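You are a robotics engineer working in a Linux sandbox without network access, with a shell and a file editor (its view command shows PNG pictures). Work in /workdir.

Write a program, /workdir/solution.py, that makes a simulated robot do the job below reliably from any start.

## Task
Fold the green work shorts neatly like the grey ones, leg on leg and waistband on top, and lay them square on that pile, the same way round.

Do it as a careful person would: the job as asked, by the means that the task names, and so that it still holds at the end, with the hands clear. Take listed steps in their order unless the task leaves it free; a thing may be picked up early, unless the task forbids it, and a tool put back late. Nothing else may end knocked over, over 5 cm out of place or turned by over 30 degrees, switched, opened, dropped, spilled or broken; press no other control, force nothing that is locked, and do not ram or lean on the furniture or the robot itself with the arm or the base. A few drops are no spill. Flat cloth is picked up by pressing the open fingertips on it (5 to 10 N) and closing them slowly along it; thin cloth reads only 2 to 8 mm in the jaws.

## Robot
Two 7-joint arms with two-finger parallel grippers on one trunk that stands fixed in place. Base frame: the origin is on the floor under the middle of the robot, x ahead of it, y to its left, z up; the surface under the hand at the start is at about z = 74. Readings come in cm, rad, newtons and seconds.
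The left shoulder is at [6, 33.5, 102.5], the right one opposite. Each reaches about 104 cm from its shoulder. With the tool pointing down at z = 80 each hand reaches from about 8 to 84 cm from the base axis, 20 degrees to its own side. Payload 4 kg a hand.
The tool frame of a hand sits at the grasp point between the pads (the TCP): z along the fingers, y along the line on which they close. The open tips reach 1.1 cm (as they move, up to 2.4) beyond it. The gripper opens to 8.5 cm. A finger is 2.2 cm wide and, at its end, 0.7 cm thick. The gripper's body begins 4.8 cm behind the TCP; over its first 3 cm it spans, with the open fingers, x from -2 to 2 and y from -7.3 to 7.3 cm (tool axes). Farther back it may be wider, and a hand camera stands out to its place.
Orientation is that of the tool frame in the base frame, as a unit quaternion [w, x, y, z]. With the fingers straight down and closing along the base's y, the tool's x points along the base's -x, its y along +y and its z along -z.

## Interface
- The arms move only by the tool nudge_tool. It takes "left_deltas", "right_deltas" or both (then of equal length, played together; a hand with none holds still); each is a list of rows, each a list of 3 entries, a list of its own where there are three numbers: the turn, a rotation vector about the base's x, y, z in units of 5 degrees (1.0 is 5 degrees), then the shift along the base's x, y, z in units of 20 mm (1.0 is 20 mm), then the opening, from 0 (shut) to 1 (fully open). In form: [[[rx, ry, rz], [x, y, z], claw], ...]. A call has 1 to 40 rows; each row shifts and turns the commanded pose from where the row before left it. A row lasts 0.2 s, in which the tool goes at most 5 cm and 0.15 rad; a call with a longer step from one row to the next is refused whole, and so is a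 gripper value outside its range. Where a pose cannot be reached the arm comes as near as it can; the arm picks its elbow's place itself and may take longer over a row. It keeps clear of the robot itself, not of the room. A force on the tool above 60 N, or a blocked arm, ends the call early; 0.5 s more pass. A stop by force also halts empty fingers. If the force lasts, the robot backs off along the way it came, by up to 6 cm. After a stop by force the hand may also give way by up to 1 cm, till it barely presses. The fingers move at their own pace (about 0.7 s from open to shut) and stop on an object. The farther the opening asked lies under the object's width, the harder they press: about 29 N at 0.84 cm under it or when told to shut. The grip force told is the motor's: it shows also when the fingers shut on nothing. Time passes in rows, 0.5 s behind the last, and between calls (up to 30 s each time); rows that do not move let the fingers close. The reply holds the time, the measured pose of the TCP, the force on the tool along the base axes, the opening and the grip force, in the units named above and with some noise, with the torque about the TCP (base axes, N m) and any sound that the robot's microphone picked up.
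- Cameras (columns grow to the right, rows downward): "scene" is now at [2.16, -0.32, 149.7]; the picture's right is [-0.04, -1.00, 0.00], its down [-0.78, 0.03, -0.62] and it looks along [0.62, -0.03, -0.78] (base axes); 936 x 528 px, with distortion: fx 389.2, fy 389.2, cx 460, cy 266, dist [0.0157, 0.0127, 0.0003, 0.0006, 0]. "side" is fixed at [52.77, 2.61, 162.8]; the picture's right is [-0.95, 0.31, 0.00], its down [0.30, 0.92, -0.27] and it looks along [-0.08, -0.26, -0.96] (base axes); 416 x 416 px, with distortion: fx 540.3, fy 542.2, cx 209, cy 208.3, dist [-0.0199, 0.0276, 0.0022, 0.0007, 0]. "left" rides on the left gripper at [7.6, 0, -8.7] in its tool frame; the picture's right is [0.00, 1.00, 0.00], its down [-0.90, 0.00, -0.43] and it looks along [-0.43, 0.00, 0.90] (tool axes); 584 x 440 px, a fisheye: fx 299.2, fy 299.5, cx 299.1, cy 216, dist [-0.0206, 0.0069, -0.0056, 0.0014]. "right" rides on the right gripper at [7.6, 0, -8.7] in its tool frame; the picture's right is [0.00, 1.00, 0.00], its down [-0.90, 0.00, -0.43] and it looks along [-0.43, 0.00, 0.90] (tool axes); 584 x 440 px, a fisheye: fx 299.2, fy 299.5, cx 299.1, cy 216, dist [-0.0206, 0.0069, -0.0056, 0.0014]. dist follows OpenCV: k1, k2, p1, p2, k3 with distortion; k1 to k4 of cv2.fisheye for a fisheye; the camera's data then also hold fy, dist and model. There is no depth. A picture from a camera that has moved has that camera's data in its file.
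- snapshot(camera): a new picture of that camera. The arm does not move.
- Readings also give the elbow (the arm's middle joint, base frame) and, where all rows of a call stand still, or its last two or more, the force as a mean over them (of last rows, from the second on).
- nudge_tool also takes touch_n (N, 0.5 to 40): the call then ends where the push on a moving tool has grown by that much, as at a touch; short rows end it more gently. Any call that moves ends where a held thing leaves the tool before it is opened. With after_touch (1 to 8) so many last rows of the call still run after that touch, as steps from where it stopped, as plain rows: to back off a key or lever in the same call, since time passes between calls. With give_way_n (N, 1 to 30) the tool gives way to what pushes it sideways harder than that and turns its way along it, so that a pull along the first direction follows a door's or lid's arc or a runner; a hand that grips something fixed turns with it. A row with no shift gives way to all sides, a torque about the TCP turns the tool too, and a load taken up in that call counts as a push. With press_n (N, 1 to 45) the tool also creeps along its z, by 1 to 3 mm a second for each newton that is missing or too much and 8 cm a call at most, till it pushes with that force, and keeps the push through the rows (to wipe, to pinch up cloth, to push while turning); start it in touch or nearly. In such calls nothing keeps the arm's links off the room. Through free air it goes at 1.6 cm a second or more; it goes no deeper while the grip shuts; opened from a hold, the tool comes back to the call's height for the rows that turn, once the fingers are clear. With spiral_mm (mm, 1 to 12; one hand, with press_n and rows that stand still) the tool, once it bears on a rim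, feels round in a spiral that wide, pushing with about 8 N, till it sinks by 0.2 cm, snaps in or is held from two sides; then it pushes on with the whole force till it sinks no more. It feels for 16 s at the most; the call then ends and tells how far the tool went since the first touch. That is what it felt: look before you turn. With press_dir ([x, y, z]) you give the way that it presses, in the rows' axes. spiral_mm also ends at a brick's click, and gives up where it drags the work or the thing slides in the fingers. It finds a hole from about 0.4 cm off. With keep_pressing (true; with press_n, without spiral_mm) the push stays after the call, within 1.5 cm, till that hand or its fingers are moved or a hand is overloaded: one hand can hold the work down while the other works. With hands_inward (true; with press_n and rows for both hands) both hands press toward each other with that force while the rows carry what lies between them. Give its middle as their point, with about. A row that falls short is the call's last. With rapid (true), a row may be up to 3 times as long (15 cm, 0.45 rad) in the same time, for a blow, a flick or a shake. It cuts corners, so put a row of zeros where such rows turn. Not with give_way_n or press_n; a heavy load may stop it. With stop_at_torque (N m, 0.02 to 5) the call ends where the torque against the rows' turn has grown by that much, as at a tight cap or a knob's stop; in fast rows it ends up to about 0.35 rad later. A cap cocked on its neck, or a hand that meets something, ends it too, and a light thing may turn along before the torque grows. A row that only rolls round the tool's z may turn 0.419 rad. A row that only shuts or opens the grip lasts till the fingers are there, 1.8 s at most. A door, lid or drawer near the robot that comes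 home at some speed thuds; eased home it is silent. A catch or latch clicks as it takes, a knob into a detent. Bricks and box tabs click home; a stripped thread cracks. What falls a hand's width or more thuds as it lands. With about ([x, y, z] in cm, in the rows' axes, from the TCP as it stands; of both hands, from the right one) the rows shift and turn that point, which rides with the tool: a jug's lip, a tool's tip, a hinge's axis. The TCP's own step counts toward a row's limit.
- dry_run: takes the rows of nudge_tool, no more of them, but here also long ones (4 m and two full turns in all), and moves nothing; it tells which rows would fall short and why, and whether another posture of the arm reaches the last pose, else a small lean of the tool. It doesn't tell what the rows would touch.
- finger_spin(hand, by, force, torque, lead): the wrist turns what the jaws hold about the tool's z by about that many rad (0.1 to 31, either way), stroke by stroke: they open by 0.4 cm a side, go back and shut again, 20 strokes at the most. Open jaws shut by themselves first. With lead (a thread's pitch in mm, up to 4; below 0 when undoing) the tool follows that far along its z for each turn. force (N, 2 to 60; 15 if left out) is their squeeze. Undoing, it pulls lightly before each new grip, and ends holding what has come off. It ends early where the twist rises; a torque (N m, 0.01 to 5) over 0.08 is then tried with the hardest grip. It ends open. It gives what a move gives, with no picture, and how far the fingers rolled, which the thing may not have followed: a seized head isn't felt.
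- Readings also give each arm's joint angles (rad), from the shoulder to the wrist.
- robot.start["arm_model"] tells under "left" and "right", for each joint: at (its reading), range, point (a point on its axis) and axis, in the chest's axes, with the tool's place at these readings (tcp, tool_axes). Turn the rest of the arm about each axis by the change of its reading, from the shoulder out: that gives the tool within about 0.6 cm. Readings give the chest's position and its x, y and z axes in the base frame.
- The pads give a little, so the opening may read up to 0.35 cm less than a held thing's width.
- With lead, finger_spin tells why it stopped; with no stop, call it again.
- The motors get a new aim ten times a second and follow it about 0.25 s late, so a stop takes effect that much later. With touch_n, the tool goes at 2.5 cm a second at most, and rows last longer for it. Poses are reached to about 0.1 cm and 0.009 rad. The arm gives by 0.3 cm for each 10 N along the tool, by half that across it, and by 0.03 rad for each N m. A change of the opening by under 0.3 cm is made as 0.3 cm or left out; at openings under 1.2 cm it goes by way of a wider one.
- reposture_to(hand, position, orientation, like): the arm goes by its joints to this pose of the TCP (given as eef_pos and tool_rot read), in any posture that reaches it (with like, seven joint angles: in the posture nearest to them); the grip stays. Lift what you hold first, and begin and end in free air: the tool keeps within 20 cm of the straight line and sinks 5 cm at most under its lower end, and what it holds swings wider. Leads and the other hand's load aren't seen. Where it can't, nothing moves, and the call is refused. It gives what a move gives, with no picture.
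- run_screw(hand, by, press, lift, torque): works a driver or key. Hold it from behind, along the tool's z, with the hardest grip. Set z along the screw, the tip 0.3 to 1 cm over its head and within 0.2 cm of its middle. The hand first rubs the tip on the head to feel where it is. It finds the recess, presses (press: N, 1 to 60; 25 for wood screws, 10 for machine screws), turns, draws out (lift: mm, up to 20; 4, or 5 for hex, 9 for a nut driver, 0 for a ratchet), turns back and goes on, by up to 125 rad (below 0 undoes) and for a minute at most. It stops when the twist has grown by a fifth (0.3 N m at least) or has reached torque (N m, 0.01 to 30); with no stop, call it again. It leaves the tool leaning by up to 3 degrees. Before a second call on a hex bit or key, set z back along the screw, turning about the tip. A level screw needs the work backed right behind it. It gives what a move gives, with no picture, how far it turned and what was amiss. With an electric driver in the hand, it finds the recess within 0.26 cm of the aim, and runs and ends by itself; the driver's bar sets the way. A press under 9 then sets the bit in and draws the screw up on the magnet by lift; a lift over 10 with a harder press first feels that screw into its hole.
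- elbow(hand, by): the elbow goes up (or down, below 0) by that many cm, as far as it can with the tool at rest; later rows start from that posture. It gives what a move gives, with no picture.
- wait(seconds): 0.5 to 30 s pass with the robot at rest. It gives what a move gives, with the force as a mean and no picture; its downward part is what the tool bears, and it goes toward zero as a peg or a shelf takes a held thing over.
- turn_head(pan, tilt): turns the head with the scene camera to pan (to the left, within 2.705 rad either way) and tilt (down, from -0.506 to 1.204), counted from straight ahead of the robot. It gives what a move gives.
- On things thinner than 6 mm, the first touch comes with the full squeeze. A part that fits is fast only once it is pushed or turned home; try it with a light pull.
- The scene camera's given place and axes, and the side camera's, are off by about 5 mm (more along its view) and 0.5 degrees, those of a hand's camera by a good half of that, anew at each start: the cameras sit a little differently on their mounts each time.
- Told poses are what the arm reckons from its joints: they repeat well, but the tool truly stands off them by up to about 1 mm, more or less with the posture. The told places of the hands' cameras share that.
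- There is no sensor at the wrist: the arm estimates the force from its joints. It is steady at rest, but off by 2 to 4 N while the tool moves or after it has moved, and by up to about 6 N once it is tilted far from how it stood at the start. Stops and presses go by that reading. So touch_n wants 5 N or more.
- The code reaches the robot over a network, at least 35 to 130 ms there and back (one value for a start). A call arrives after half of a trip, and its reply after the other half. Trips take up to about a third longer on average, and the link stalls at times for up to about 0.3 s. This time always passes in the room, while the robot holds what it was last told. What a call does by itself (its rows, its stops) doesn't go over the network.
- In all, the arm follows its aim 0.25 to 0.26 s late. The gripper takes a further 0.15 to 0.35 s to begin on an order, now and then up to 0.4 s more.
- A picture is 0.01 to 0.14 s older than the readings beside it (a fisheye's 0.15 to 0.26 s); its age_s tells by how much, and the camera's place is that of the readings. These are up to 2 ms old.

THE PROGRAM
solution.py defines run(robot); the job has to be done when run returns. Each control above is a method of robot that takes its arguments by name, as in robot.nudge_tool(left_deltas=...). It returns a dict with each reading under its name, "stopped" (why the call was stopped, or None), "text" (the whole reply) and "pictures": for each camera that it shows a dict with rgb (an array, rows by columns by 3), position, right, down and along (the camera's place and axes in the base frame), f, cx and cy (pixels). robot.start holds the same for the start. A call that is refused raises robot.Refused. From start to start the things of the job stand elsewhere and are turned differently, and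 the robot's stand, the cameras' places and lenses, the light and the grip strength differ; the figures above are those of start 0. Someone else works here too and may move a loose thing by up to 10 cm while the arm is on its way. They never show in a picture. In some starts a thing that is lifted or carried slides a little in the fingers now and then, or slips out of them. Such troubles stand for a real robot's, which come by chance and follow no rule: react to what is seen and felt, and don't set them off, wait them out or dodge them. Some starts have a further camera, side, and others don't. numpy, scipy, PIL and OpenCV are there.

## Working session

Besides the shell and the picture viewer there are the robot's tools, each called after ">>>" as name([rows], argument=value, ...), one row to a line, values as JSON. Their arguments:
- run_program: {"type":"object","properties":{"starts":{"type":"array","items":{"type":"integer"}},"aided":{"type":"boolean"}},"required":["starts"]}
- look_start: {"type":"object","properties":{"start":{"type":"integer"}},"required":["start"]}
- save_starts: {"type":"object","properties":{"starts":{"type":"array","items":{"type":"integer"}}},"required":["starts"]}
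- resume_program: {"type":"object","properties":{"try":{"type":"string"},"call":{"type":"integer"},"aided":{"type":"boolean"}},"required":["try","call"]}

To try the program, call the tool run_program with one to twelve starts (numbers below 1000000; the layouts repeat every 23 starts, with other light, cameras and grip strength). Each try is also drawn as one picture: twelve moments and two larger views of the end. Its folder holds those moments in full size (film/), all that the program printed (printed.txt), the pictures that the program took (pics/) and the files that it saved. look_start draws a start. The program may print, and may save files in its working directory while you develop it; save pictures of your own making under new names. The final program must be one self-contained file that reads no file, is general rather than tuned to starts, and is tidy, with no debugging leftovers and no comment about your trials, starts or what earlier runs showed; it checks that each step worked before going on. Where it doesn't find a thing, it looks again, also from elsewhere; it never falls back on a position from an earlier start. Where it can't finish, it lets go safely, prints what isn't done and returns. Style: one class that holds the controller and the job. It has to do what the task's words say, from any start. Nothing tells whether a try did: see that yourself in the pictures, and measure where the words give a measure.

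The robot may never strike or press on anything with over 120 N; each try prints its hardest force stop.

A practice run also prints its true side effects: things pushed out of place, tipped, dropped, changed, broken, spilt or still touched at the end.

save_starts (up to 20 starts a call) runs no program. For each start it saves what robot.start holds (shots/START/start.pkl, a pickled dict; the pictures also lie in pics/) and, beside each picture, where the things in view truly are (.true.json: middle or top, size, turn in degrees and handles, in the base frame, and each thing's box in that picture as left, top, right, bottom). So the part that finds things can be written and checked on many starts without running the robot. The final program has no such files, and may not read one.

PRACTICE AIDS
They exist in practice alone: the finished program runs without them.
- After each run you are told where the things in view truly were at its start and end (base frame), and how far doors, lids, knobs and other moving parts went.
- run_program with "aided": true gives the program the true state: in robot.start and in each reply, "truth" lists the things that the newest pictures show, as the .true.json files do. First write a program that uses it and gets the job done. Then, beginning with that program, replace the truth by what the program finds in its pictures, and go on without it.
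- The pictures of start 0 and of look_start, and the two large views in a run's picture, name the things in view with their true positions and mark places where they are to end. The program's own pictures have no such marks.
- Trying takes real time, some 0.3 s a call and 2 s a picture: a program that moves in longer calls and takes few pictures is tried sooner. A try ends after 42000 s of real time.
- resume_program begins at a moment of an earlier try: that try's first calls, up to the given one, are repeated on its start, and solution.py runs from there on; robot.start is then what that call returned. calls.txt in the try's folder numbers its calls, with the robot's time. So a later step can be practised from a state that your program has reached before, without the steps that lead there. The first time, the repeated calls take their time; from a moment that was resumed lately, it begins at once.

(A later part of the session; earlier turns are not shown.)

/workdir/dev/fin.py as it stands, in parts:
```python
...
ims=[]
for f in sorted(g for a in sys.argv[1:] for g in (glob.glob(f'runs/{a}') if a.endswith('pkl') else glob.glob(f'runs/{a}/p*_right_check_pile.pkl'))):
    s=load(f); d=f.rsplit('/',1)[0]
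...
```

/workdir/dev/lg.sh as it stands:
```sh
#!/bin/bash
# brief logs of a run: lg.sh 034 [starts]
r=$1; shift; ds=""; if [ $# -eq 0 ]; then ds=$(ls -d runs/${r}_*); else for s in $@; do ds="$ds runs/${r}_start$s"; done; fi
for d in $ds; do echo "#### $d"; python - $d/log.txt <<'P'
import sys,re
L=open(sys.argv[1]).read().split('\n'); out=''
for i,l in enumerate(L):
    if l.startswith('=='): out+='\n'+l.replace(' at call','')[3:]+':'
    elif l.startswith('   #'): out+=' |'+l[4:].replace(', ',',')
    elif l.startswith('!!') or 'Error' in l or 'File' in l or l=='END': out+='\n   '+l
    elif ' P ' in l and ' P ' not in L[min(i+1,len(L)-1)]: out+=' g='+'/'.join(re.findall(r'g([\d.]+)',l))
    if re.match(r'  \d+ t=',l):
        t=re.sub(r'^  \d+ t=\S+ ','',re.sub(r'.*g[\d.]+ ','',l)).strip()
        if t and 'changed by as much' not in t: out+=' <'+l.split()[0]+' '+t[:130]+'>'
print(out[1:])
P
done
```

```bash
cd /workdir; bash dev/lg.sh 088 49 52 79 88 137 212 8 | sed -E 's/<[0-9]+ (J|NECK)[^>]*>//g; s/\| ?tip [^|g]*//g' | cut -c1-200
```

```text
#### runs/088_start49
survey 0 t=0: | work [13.0,-34.9] 8.0 56.0 pile [11.1,-61.9] 0.8
take_corner 5 t=9: g=0.37
take_lowest 16 t=26: g=0.4
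stretch 28 t=50: | drape 43.0 15.0 51.5 10.9 1105.5
take_apex 33 t=58: | rough 4.0 25 40 | end [84.7,3.2] g=0.4
stretch 43 t=77: | drape 43.0 -1.0 54.5 7.9 1644.2
turn_over 48 t=87: | reach 0 False 28.0 16.0 52.0
take_seam 51 t=98: g=0.28/0.68 | span 45.5
lay_again 63 t=116: | reach 9.0 False 28.0 16.0 49.0
fold_legs 67 t=129: | close [19.6,21.4] [31.7,-22.5] 45.5 1.4
check_legs 72 t=138: | half 1152.4 [1.1,2.4] [1.0,1.3] [-0.1,0.9] [-1.2,-0.2] [-1.3,-0.0] [0.1,0.5] [0.2,0.9] [-1.0,-0.1] [-0.3,0.4] g=0.47/0.43
stretch 84 t=162: | drape 42.9 -0.5 62.5 8.9 1898.8
turn_over 88 t=170: | reach 0 False 28.0 16.0 52.0
take_seam 91 t=181: g=0.43/0.4 | span 43.6
lay_again 103 t=197: | reach 9.0 False 28.0 16.0 49.0
fold_legs 107 t=210: | close [15.1,23.3] [28.5,-20.4] 45.7 1.5
check_legs 112 t=219: | half 1116.8 [0.1,2.2] [0.5,1.4] [-0.6,0.7] [-1.5,-0.5] [-1.5,-0.5] [-0.3,1.0] [-0.1,0.6] [-0.7,-0.2] [-1.1,0.3]
take_middle 117 t=229: | middle [-10.0,20.0,37.6] [0.0,8.0,58.2] g=0.68/0.59
lay_on_pile 122 t=242: | swing 0 5 0 [4.1,-3.2] [3.5,-26.3] | parcel 20.5 506.5
check_pile 129 t=259: | final [0.3,-1.5] 0.0 27.7 28.4 2.9 edges [[-0.1,1.2],[0.8,-0.5]] out 1.3 708.5 | final [0.1,-1.4] 0.2 27.8 28.4 6.1 edges [[-0.4,1.3],[0.8,-0.6]] out 1.0 712.0
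   END
#### runs/088_start52
survey 0 t=0: | work [9.0,-33.6] 2.0 52.0 pile [12.0,-61.1] 1.1
take_corner 5 t=8: g=1.12
take_lowest 16 t=23: g=0.64
stretch 28 t=50: | drape 42.9 11.5 47.5 -9.3 1310.0
hand_over 33 t=58: g=0.53
take_lowest 49 t=88:
   !! FAIL the cloth is not where it was
recover 55 t=100:
take_lowest 56 t=101: g=0.53
stretch 68 t=124: | drape 43.0 9.5 28.0 3.5 735.8
take_lowest 73 t=132: g=0.81
stretch 87 t=156: | drape 43.0 22.5 46.5 -0.1 1170.0
take_waist 92 t=165: | rough 4.0 0 40 | end [91.0,3.6] g=0.84
stretch 103 t=184: | drape 43.0 18.5 49.0 15.7 1179.2
take_apex 108 t=194: | rough 4.0 25 40 | end [86.8,-0.6] g=0.39
stretch 118 t=212: | drape 42.2 -1.0 60.0 9.1 1742.0
turn_over 123 t=223: | reach 0 False 28.0 16.0 48.0 
take_seam 126 t=234: g=0.28/0.31 | span 45.0
lay_again 139 t=252: | reach 9.0 False 28.0 16.0 46.6
fold_legs 143 t=265: | close [11.5,20.3] [29.1,-21.5] 45.4 2.8
take_seam 146 t=269: g=0.56/0.87 | span 43.3
lay_again 156 t=283: | reach 9.0 False 28.0 16.0 46.6
fold_legs 160 t=296:
   !! FAIL the cloth is not where it was
recover 163 t=299:
take_lowest 163 t=299: g=0.45
stretch 177 t=327: | drape 43.0 15.0 47.0 14.8 1185.8
take_apex 182 t=335: | rough 4.0 25 40 | end [86.8,-0.6] g=0.73
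stretch 192 t=354: | drape 42.3 0.0 55.5 6.3 1400.5
turn_over 197 t=363: | reach 0 False 28.0 16.0 48.0 
take_seam 200 t=374:
   !! FAIL the cloth is not where it was
recover 204 t=381:
take_corner 205 t=382: g=0.81
take_lowest 216 t=403:
   END
#### runs/088_start79
survey 0 t=0: | work [11.0,-34.2] 8.0 52.0 pile [10.8,-60.4] 1.2
take_corner 5 t=10: g=0.3
take_lowest 16 t=26: g=0.41
stretch 28 t=52: | drape 43.0 11.5 48.5 11.2 1317.2
take_apex 33 t=61: | rough 4.0 25 40 | end [85.8,-4.1] g=0.41
stretch 45 t=82: | drape 42.9 -1.5 54.5 5.1 1487.2
turn_over 50 t=91: | reach 0 False 28.0 16.0 48.0
take_seam 53 t=102: g=0.18/0.18 | span 46.4
lay_again 63 t=116: | reach 9.0 False 28.0 16.0 42.6
fold_legs 67 t=129: | close [20.3,20.8] [25.8,-23.6] 44.7 0.1
take_seam 70 t=132: g=0.3/0.52 | span 43.2
stretch 80 t=147: | drape 43.1 0.5 62.5 5.2 1866.8
turn_over 84 t=156: | reach 0 False 28.0 16.0 48.0
take_seam 87 t=167: g=0.37/0.48 | span 45.9
lay_again 99 t=187: | reach 9.0 False 28.0 16.0 42.6
fold_legs 103 t=200: | close [15.7,23.7] [24.8,-21.5] 46.1 0.1
check_legs 108 t=208: | half 1155.2 [0.4,1.5] [0.7,1.0] [-0.1,0.3] [-0.4,0.1] [-0.7,0.9] [-0.6,0.5] [0.1,1.3] [-0.7,0.2] [-0.0,0.7]
take_middle 113 t=218: | middle [-30.0,38.0,37.9] [0.0,14.0,42.5] g=0.59/0.93
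lay_on_pile 118 t=233: | swing 0 5 16 [4.5,-4.0] [3.5,-26.6] | parcel 20.5 527.0
check_pile 125 t=251: | final [1.3,0.5] -0.5 25.2 31.3 -3.8 edges [[0.5,-0.0],[0.4,0.5]] out 1.0 722.6 | final [1.0,0.4] -0.6 25.5 31.3 -3.8 edges [[0.2,-0.2],[0.2,0.3]] out 0.8 725.5
   END
#### runs/088_start88
survey 0 t=0: | work [14.0,-34.7] 20.0 45.0 pile [10.5,-59.5] 0.7
take_corner 5 t=10: g=0.69
take_lowest 16 t=30: <17 stopped in row 5 (left hand): the held thing left the tool; the commanded pose is now the measured one stopped in row 5 (left hand>
   !! FAIL the left hand has no cloth
recover 17 t=32:
take_corner 19 t=35: g=0.69
take_lowest 29 t=49: g=0.71
stretch 41 t=77: | drape 43.0 2.5 45.0 8.0 716.5
take_lowest 46 t=86: g=0.48
stretch 60 t=112: | drape 43.0 13.5 47.0 4.4 1398.2
take_waist 65 t=120: | rough -6.0 0 38 | end [71.9,-28.6] g=0.69
stretch 76 t=142: | drape 43.0 10.5 51.5 11.7 1091.2
take_apex 81 t=151: | rough 4.0 25 40 | end [79.1,-35.6] g=0.37
stretch 91 t=170: | drape 42.8 0.0 54.5 3.7 1077.2
take_lowest 96 t=179: g=0.32
stretch 110 t=208: | drape 42.9 11.5 49.0 10.0 1323.5
take_apex 115 t=216: | rough 4.0 25 40 | end [79.1,-35.6] g=0.32
stretch 125 t=234: | drape 42.9 1.0 50.5 5.5 1475.0
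turn_over 130 t=243: | reach 0 False 22.6 19.2 43.0
take_seam 133 t=253: g=0.32/0.69 | span 42.5
stretch 146 t=273: | drape 43.0 -1.5 63.0 7.0 1726.0
turn_over 150 t=280: | reach 8 True 22.6 19.2 37.0  
take_seam 153 t=290: g=0.39/0.44 | span 43.6
lay_again 165 t=310: | reach 8 True 22.6 19.2 37.0  
fold_legs 169 t=323: | close [15.9,21.4] [25.9,-22.8] 45.3 1.1
check_legs 174 t=330: | half 1096.5 [-0.4,1.6] [-0.4,0.3] [-0.3,0.2] [-1.2,-0.5] [-1.4,-0.3] [0.0,0.3] [-0.3,0.6] [-1.1,-0.8] [-1.2,0.4]
take_middle 179 t=340: | middle [-60.0,20.0,45.3] [0.0,8.0,37.3] g=0.53/0.97
lay_on_pile 185 t=354: | swing 0 5 34 [5.0,-5.0] [3.5,-26.9] <187 left hand out of reach, approached as far as the arm can: row 7 (row 7: the arm would meet the other arm; short by 0.6 cm and 0.01> <1
check_pile 194 t=372: | final [1.0,0.0] -1.4 26.5 31.5 -5.4 edges [[-0.4,-1.1],[0.4,-0.1]] out 1.0 728.1 | final [0.2,-0.9] 1.1 27.1 31.4 -6.4 edges [[-0.2,-1.3],[0.4,-0.2]] out 1.1 736.3
   END
#### runs/088_start137
survey 0 t=0: | work [16.0,-35.6] 20.0 49.0 pile [11.2,-59.2] 0.5
take_corner 5 t=10: g=0.65
take_lowest 16 t=30: g=0.36
stretch 28 t=56: | drape 42.9 14.0 50.0 10.6 1376.8
take_apex 33 t=64: | rough 4.0 25 40 | end [79.9,-27.2] g=0.36
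stretch 43 t=86: | drape 42.9 -1.0 55.5 6.9 1625.8
turn_over 48 t=95: | reach 0 False 28.0 16.0 45.0 
take_seam 51 t=105: g=0.29/0.29 | span 44.1
lay_again 63 t=125: | reach 8 True 28.0 16.0 39.0 
fold_legs 67 t=138: | close [20.5,18.0] [27.5,-25.7] 44.2 1.4
take_seam 70 t=141: g=0.31/0.36 | span 42.9
stretch 80 t=160: | drape 43.1 0.0 64.5 8.2 1819.5
turn_over 84 t=168: | reach 0 False 28.0 16.0 45.0 
take_seam 87 t=179: g=0.84/0.24 | span 44.5
lay_again 97 t=193: | reach 8 True 28.0 16.0 39.0 
fold_legs 101 t=206: | close [21.0,17.4] [30.0,-21.8] 40.3 3.0
take_seam 104 t=209: g=0.67/0.24 | span 39.8
stretch 116 t=224: | drape 43.1 0.0 64.0 8.1 1757.2
turn_over 120 t=231: | reach 0 False 28.0 16.0 45.0 
take_seam 123 t=242:   g=0.41/0.41 | span 41.3
stretch 133 t=260: | drape 43.1 2.0 66.0 7.3 1777.8
turn_over 137 t=269: | reach 8 True 28.0 16.0 39.0 
take_seam 140 t=280: g=0.36/0.31 | span 40.6
stretch 152 t=299: | drape 43.1 1.5 67.0 7.4 1822.2
turn_over 156 t=307: | reach 0 False 28.0 16.0 45.0 
take_seam 159 t=317: g=0.36/0.41 | span 42.9
lay_again 169 t=334: | reach 7.0 False 28.0 16.0 39.8 
fold_legs 173 t=346: | close [15.6,21.5] [23.7,-20.7] 42.9 1.9
take_seam 176 t=350: g=0.36/0.43 | span 41.2
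stretch 186 t=364: | drape 42.9 -0.5 62.5 6.4 1754.5
turn_over 190 t=372: | reach 0 False 28.0 16.0 45.0 
take_seam 193 t=382: g=0.41/0.43 | span 42.2
lay_again 205 t=400: | reach 8 True 28.0 16.0 39.0 
fold_legs 209 t=412:
   END
#### runs/088_start212
survey 0 t=0: | work [7.0,-31.7] 0.0 51.0 pile [12.0,-59.3] 0.3
take_corner 5 t=11: g=0.72
take_lowest 16 t=31: <17 stopped in row 5 (left hand): the held thing left the tool; the commanded pose is now the measured one stopped in row 5 (left hand>
   !! FAIL the left hand has no cloth
recover 17 t=33:
take_corner 19 t=35: g=0.84
take_lowest 29 t=52: g=0.51
stretch 41 t=79: | drape 42.8 2.0 36.5 5.2 939.0
take_lowest 46 t=87: g=0.36
stretch 60 t=115: | drape 42.9 15.5 47.5 13.2 1258.8
take_apex 65 t=124: | rough 1.0 55 28 | end [65.4,34.9] g=0.33
stretch 75 t=143: | drape 43.0 -0.5 55.0 6.1 1543.2
turn_over 80 t=154: | reach 0 False 28.0 16.0 46.0
take_seam 83 t=165: g=0.27/0.27 | span 44.8
lay_again 95 t=184: | reach 9.0 False 28.0 16.0 53.6
fold_legs 99 t=197: | close [14.2,21.2] [25.7,-24.1] 46.7 0.2
check_legs 104 t=204: | half 1134.5 [-0.0,1.2] [-0.6,-0.1] [0.0,0.2] [-0.2,0.3] [-0.6,0.4] [-0.4,0.1] [-0.1,1.2] [-0.6,0.2] [-0.3,0.4]
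take_middle 109 t=212: | middle [0.0,28.0,28.4] [10.0,44.0,29.9] g=0.93 g=0.87
lay_on_pile 119 t=232: | swing 0 -4 0 [3.8,-2.9] [4.4,-25.6] | parcel 22.0 521.8
check_pile 126 t=246: | final [-0.3,-0.3] 2.9 25.4 31.4 -5.7 edges [[0.3,-0.5],[-1.1,1.3]] out 0.6 721.0 g=0.0 | final [-0.5,-0.6] 3.2 25.6 31.3 -6.1 edges [[0.3,-0.6],[-1.0,1.2]] out 0.6 718.6 | fina
   END
#### runs/088_start8
survey 0 t=0: | work [13.0,-34.2] 20.0 43.0 pile [10.9,-60.5] 0.5
take_corner 5 t=10: g=0.6
take_lowest 16 t=30: g=0.36
stretch 28 t=54: | drape 43.0 3.5 45.0 18.8 1009.2
take_lowest 33 t=63: g=0.76
stretch 47 t=87: | drape 43.0 19.0 39.5 1.8 903.2
take_lowest 52 t=96: g=0.84
stretch 66 t=121: | drape 43.0 15.0 49.0 2.2 1565.5
take_waist 71 t=130: | rough -5.0 0 32 | end [67.6,-30.8] g=0.76
stretch 82 t=150: | drape 43.1 12.5 41.0 11.3 992.5
take_lowest 87 t=160: g=0.68
stretch 101 t=185: | drape 43.0 14.0 40.0 11.8 981.5
take_lowest 106 t=195: g=0.2
stretch 120 t=219: | drape 43.0 15.5 45.0 15.3 1154.0
take_apex 125 t=228: | rough 4.0 25 40 | end [80.3,-37.8] g=0.92
stretch 137 t=248: | drape 42.7 -0.5 57.0 8.3 1754.0
turn_over 142 t=258: | reach 0 False 17.2 22.4 42.1 <144 stopped in row 12 (left hand): the held thing left the tool; the commanded pose is now the measured one stopped in row 12 (left ha>
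   !! FAIL the left hand has no cloth
recover 144 t=265:
take_lowest 145 t=267:
put_down 145 t=267:  
take_corner 151 t=283: g=1.12
take_lowest 163 t=304: g=0.32
stretch 175 t=326: | drape 43.1 3.0 43.0 -2.6 1112.2
take_lowest 180 t=335: g=0.92
stretch 194 t=358: | drape 42.9 12.0 48.0 14.8 1364.2
take_apex 199 t=366: | rough 4.0 25 40 | end [80.3,-37.8] g=0.84
stretch 209 t=387: | drape 42.8 -0.5 55.0 3.7 1382.8
turn_over 214 t=396: | reach 0 False 17.2 22.4 42.1 
take_seam 217 t=406:
   END
```

```bash
cd /workdir; grep -H "# final" runs/088*/log.txt | sed 's/runs.//; s/.log.txt//; s/, /,/g'; F=""; for d in runs/088*; do f=$(ls $d/p*_right_check_pile.pkl 2>/dev/null | tail -1); [ -n "$f" ] && F="$F ${f#runs/}"; done; sed -i "s#glob.glob(f'runs/{a}/p\*_right_check_pile.pkl')#(glob.glob(f'runs/{a}') if a.endswith('pkl') else glob.glob(f'runs/{a}/p*_right_check_pile.pkl'))#" dev/fin.py dev/t_box.py; python dev/t_box.py $F; python dev/fin.py $F
```

```text
088_start136:   # final [-0.2,-0.3] 2.4 26.0 29.5 -2.6 edges [[0.1,1.6],[-0.4,0.9]] out 1.1 699.0
088_start136:   # final [-0.7,-0.5] 2.9 26.4 29.7 -0.6 edges [[-0.4,1.4],[-0.3,0.9]] out 0.9 707.8
088_start212:   # final [-0.3,-0.3] 2.9 25.4 31.4 -5.7 edges [[0.3,-0.5],[-1.1,1.3]] out 0.6 721.0
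088_start212:   # final [-0.5,-0.6] 3.2 25.6 31.3 -6.1 edges [[0.3,-0.6],[-1.0,1.2]] out 0.6 718.6
088_start212:   # final [-1.0,-0.6] 4.2 26.3 31.7 -5.6 edges [[-0.2,-0.8],[-0.7,1.3]] out 0.5 743.6
088_start43:   # final [2.1,0.1] -5.5 25.9 31.1 -5.0 edges [[-0.7,-1.7],[-0.0,-0.7]] out 0.6 735.4
088_start43:   # final [1.5,-0.1] -4.1 26.1 31.0 -4.3 edges [[-0.7,-1.3],[-0.1,-0.9]] out 0.6 730.8
088_start49:   # final [0.3,-1.5] 0.0 27.7 28.4 2.9 edges [[-0.1,1.2],[0.8,-0.5]] out 1.3 708.5
088_start49:   # final [0.1,-1.4] 0.2 27.8 28.4 6.1 edges [[-0.4,1.3],[0.8,-0.6]] out 1.0 712.0
088_start61:   # final [0.9,-0.1] -2.5 26.5 30.1 -1.3 edges [[-0.4,-0.1],[0.2,0.1]] out 0.5 726.7
088_start61:   # final [0.6,-0.2] -2.1 26.7 30.1 0.5 edges [[-0.1,-0.1],[0.2,-0.3]] out 0.5 726.7
088_start63:   # final [0.6,-0.0] -1.8 26.2 29.0 -0.2 edges [[-0.6,1.3],[-0.7,0.1]] out 0.6 708.6
088_start63:   # final [0.5,-0.1] -1.8 26.3 29.0 -0.2 edges [[-0.3,1.1],[-0.6,-0.2]] out 0.3 706.1
088_start64:   # final [1.0,-0.2] 0.3 25.5 30.7 -4.0 edges [[0.8,0.1],[0.7,0.3]] out 1.0 699.7
088_start64:   # final [0.7,-0.2] 0.1 25.5 30.4 -2.6 edges [[0.5,0.3],[0.1,0.1]] out 0.6 693.5
088_start79:   # final [1.3,0.5] -0.5 25.2 31.3 -3.8 edges [[0.5,-0.0],[0.4,0.5]] out 1.0 722.6
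088_start79:   # final [1.0,0.4] -0.6 25.5 31.3 -3.8 edges [[0.2,-0.2],[0.2,0.3]] out 0.8 725.5
088_start88:   # final [1.0,0.0] -1.4 26.5 31.5 -5.4 edges [[-0.4,-1.1],[0.4,-0.1]] out 1.0 728.1
088_start88:   # final [0.2,-0.9] 1.1 27.1 31.4 -6.4 edges [[-0.2,-1.3],[0.4,-0.2]] out 1.1 736.3
088_136 L 26.7 W 29.7 near -0.6 far 27.3 left 1.1 right -29.6 | hems [ 21. -28.] [ 19.1 -29.6] waist [ 26.8 -17.3] [ 26.4 -17.3] neck [25.9  0.2] mid [ 12.2 -12.9]
088_212 L 26.6 W 29.3 near -0.4 far 26.9 left 1.5 right -31.4 | hems [ 19.5 -31. ] [ 22.  -29.7] waist [ 25.6 -16.2] [ 26.4 -17.6] neck [24.8  1.1] mid [ 12.1 -13.8]
088_43 L 26.9 W 29.9 near -0.9 far 27.7 left -0.7 right -32.6 | hems [ 19.7 -32.7] [ 16.4 -32.9] waist [ 27.2 -19.5] [ 25.8 -20.7] neck [27.2 -2.4] mid [ 12.7 -14.8]
088_49 L 26.9 W 29.9 near -0.6 far 28.6 left -0.4 right -29.9 | hems [ 15.8 -27.8] [ 20.  -29.3] waist [ 27.3 -19.2] [ 27.3 -17.7] neck [28.  -3.5] mid [ 12.4 -13.8]
088_61 L 26.8 W 29.7 near -0.3 far 27.9 left -0.1 right -31.1 | hems [ 20.1 -30.7] [ 17.5 -30.6] waist [ 27.6 -18.7] [ 26.4 -19.5] neck [27.3 -1.1] mid [ 12.4 -13.7]
088_63 L 26.6 W 29.6 near -0.5 far 26.9 left 0.0 right -29.8 | hems [ 19.8 -29.2] [ 17.1 -29.2] waist [ 26.5 -17.2] [ 26.2 -19.5] neck [26.1 -1. ] mid [ 11.8 -13.4]
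088_64 L 26.7 W 29.7 near 0.3 far 27.7 left 0.3 right -30.7 | hems [ 20.8 -31.2] [ 17.5 -31.5] waist [ 27.  -17.8] [ 26.8 -18.6] neck [25.7 -0.6] mid [ 12.4 -13.9]
088_79 L 26.8 W 29.8 near 0.0 far 27.9 left 0.5 right -31.2 | hems [ 20.9 -30.2] [ 17.8 -30.8] waist [ 27.4 -17.1] [ 25.1 -17.8] neck [25.8 -1. ] mid [ 12.6 -13.3]
088_88 L 26.7 W 29.7 near -0.4 far 28.1 left 0.0 right -32.3 | hems [ 16.4 -31.1] [ 19.8 -31.6] waist [ 28.3 -16.5] [ 26.7 -19.2] neck [26.9 -1.8] mid [ 12.6 -13.9]
088_start136/p2 {'top_z': 80.6} pile 26.7 29.7
088_start212/p3 {'top_z': 80.2} pile 26.6 29.3
088_start43/p21 {'top_z': 80.5} pile 26.9 29.9
088_start49/p32 {'top_z': 80.9} pile 26.9 29.9
088_start61/p21 {'top_z': 80.3} pile 26.8 29.7
088_start63/p21 {'top_z': 80.6} pile 26.6 29.6
088_start64/p21 {'top_z': 80.3} pile 26.7 29.7
088_start79/p30 {'top_z': 80.6} pile 26.8 29.8
088_start88/p44 {'top_z': 80.8} pile 26.7 29.7
```

View /workdir/out/a.png

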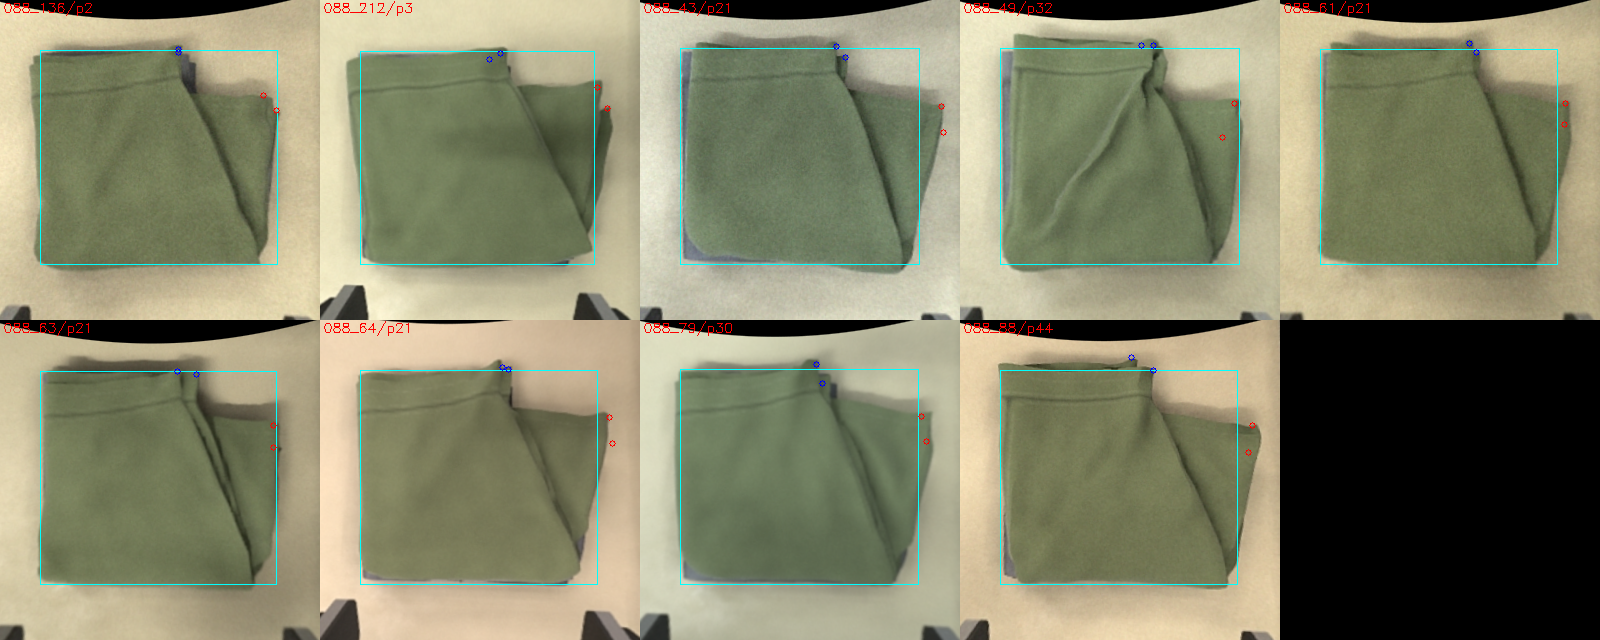

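```bash
cd /workdir; ls; ls dev; wc -l dev/src/*.py; cat dev/mk2.sh; cat dev/ed.py
```

```text
__pycache__
dev
out
pics
runs
shots
solution.py
start0
a.py
arms.py
cnt
cnt_e17
cnt_e18
cnt_e21
col.py
core.py
crop.py
e1.py
e10.py
e11.py
e12.py
e13.py
e14.py
e15.py
e16.py
e17.py
e18.py
e19.py
e2.py
e20.py
e21.py
e22.py
e23.py
e3.py
e4.py
e5.py
e6.py
e7.py
e8.py
e9.py
ed.py
fin.py
fn.sh
frames.py
full.py
geo.py
grips.py
lg.sh
lib.py
mk.sh
mk2.sh
mock.py
mock_shapes.py
mockx.py
mont.py
pat.py
pile.py
press.py
raw.py
seq.py
seq2.py
sheet.py
sil.py
src
src_v1
src_v2
src_v3
src_v4
src_v5
src_v6
src_v7
src_v8
t_box.py
t_cls.py
t_col.py
t_cr.py
t_des.py
t_ear.py
t_fin.py
t_flat.py
t_gap.py
t_lay.py
t_len.py
t_low.py
t_mid.py
t_mid2.py
t_mid3.py
t_opt.py
t_pile.py
t_survey.py
t_tab.py
t_trk.py
t_var.py
tables.pkl
top.py
tt.py
v.sh
wrap.py
x1.py
x2.py
x3.py
x4.py
x5.py
x6.py
x7.py
x_des.py
x_ins.py
x_lay.py
x_lay2.py
x_mid.py
x_one.py
x_pat.py
z.py
   96 dev/src/00_head.py
  360 dev/src/10_motion.py
  184 dev/src/20_sight.py
  206 dev/src/30_spread.py
  254 dev/src/40_fold.py
   45 dev/src/90_job.py
 1145 total
#!/bin/bash
# mk2.sh 'python dict or list of dicts (cycled per run)' [extra.py]
cd /workdir; cat dev/src/*.py > dev/core.py; cat dev/core.py dev/wrap.py > solution.py; echo 0 > dev/cnt
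cat >> solution.py <<F
CFG=${1:-dict()}
if isinstance(CFG,list):
    _k=int(open('/workdir/dev/cnt').read()); open('/workdir/dev/cnt','w').write(str(_k+1)); CFG=CFG[_k%len(CFG)]
F
[ -n "$2" ] && cat $2 >> solution.py; python -m py_compile solution.py
def sub(f,a,b):
    f='/workdir/dev/src/'+{'h':'00_head','m':'10_motion','s':'20_sight','p':'30_spread','f':'40_fold','j':'90_job'}[f]+'.py'
    s=open(f).read(); assert s.count(a)==1,(f,a,s.count(a)); open(f,'w').write(s.replace(a,b))
def method(f,name,text):
    """replace a whole method"""
    import re
    f='/workdir/dev/src/'+{'h':'00_head','m':'10_motion','s':'20_sight','p':'30_spread','f':'40_fold','j':'90_job'}[f]+'.py'
    s=open(f).read(); a=s.index(f'    def {name}('); m=re.search(r'\n(    def |    @|    # ---|\ndef )',s[a:]); b=a+m.start()+1 if m else len(s)
    open(f,'w').write(s[:a]+(text.strip('\n')+'\n\n' if text else '')+s[b:])
```

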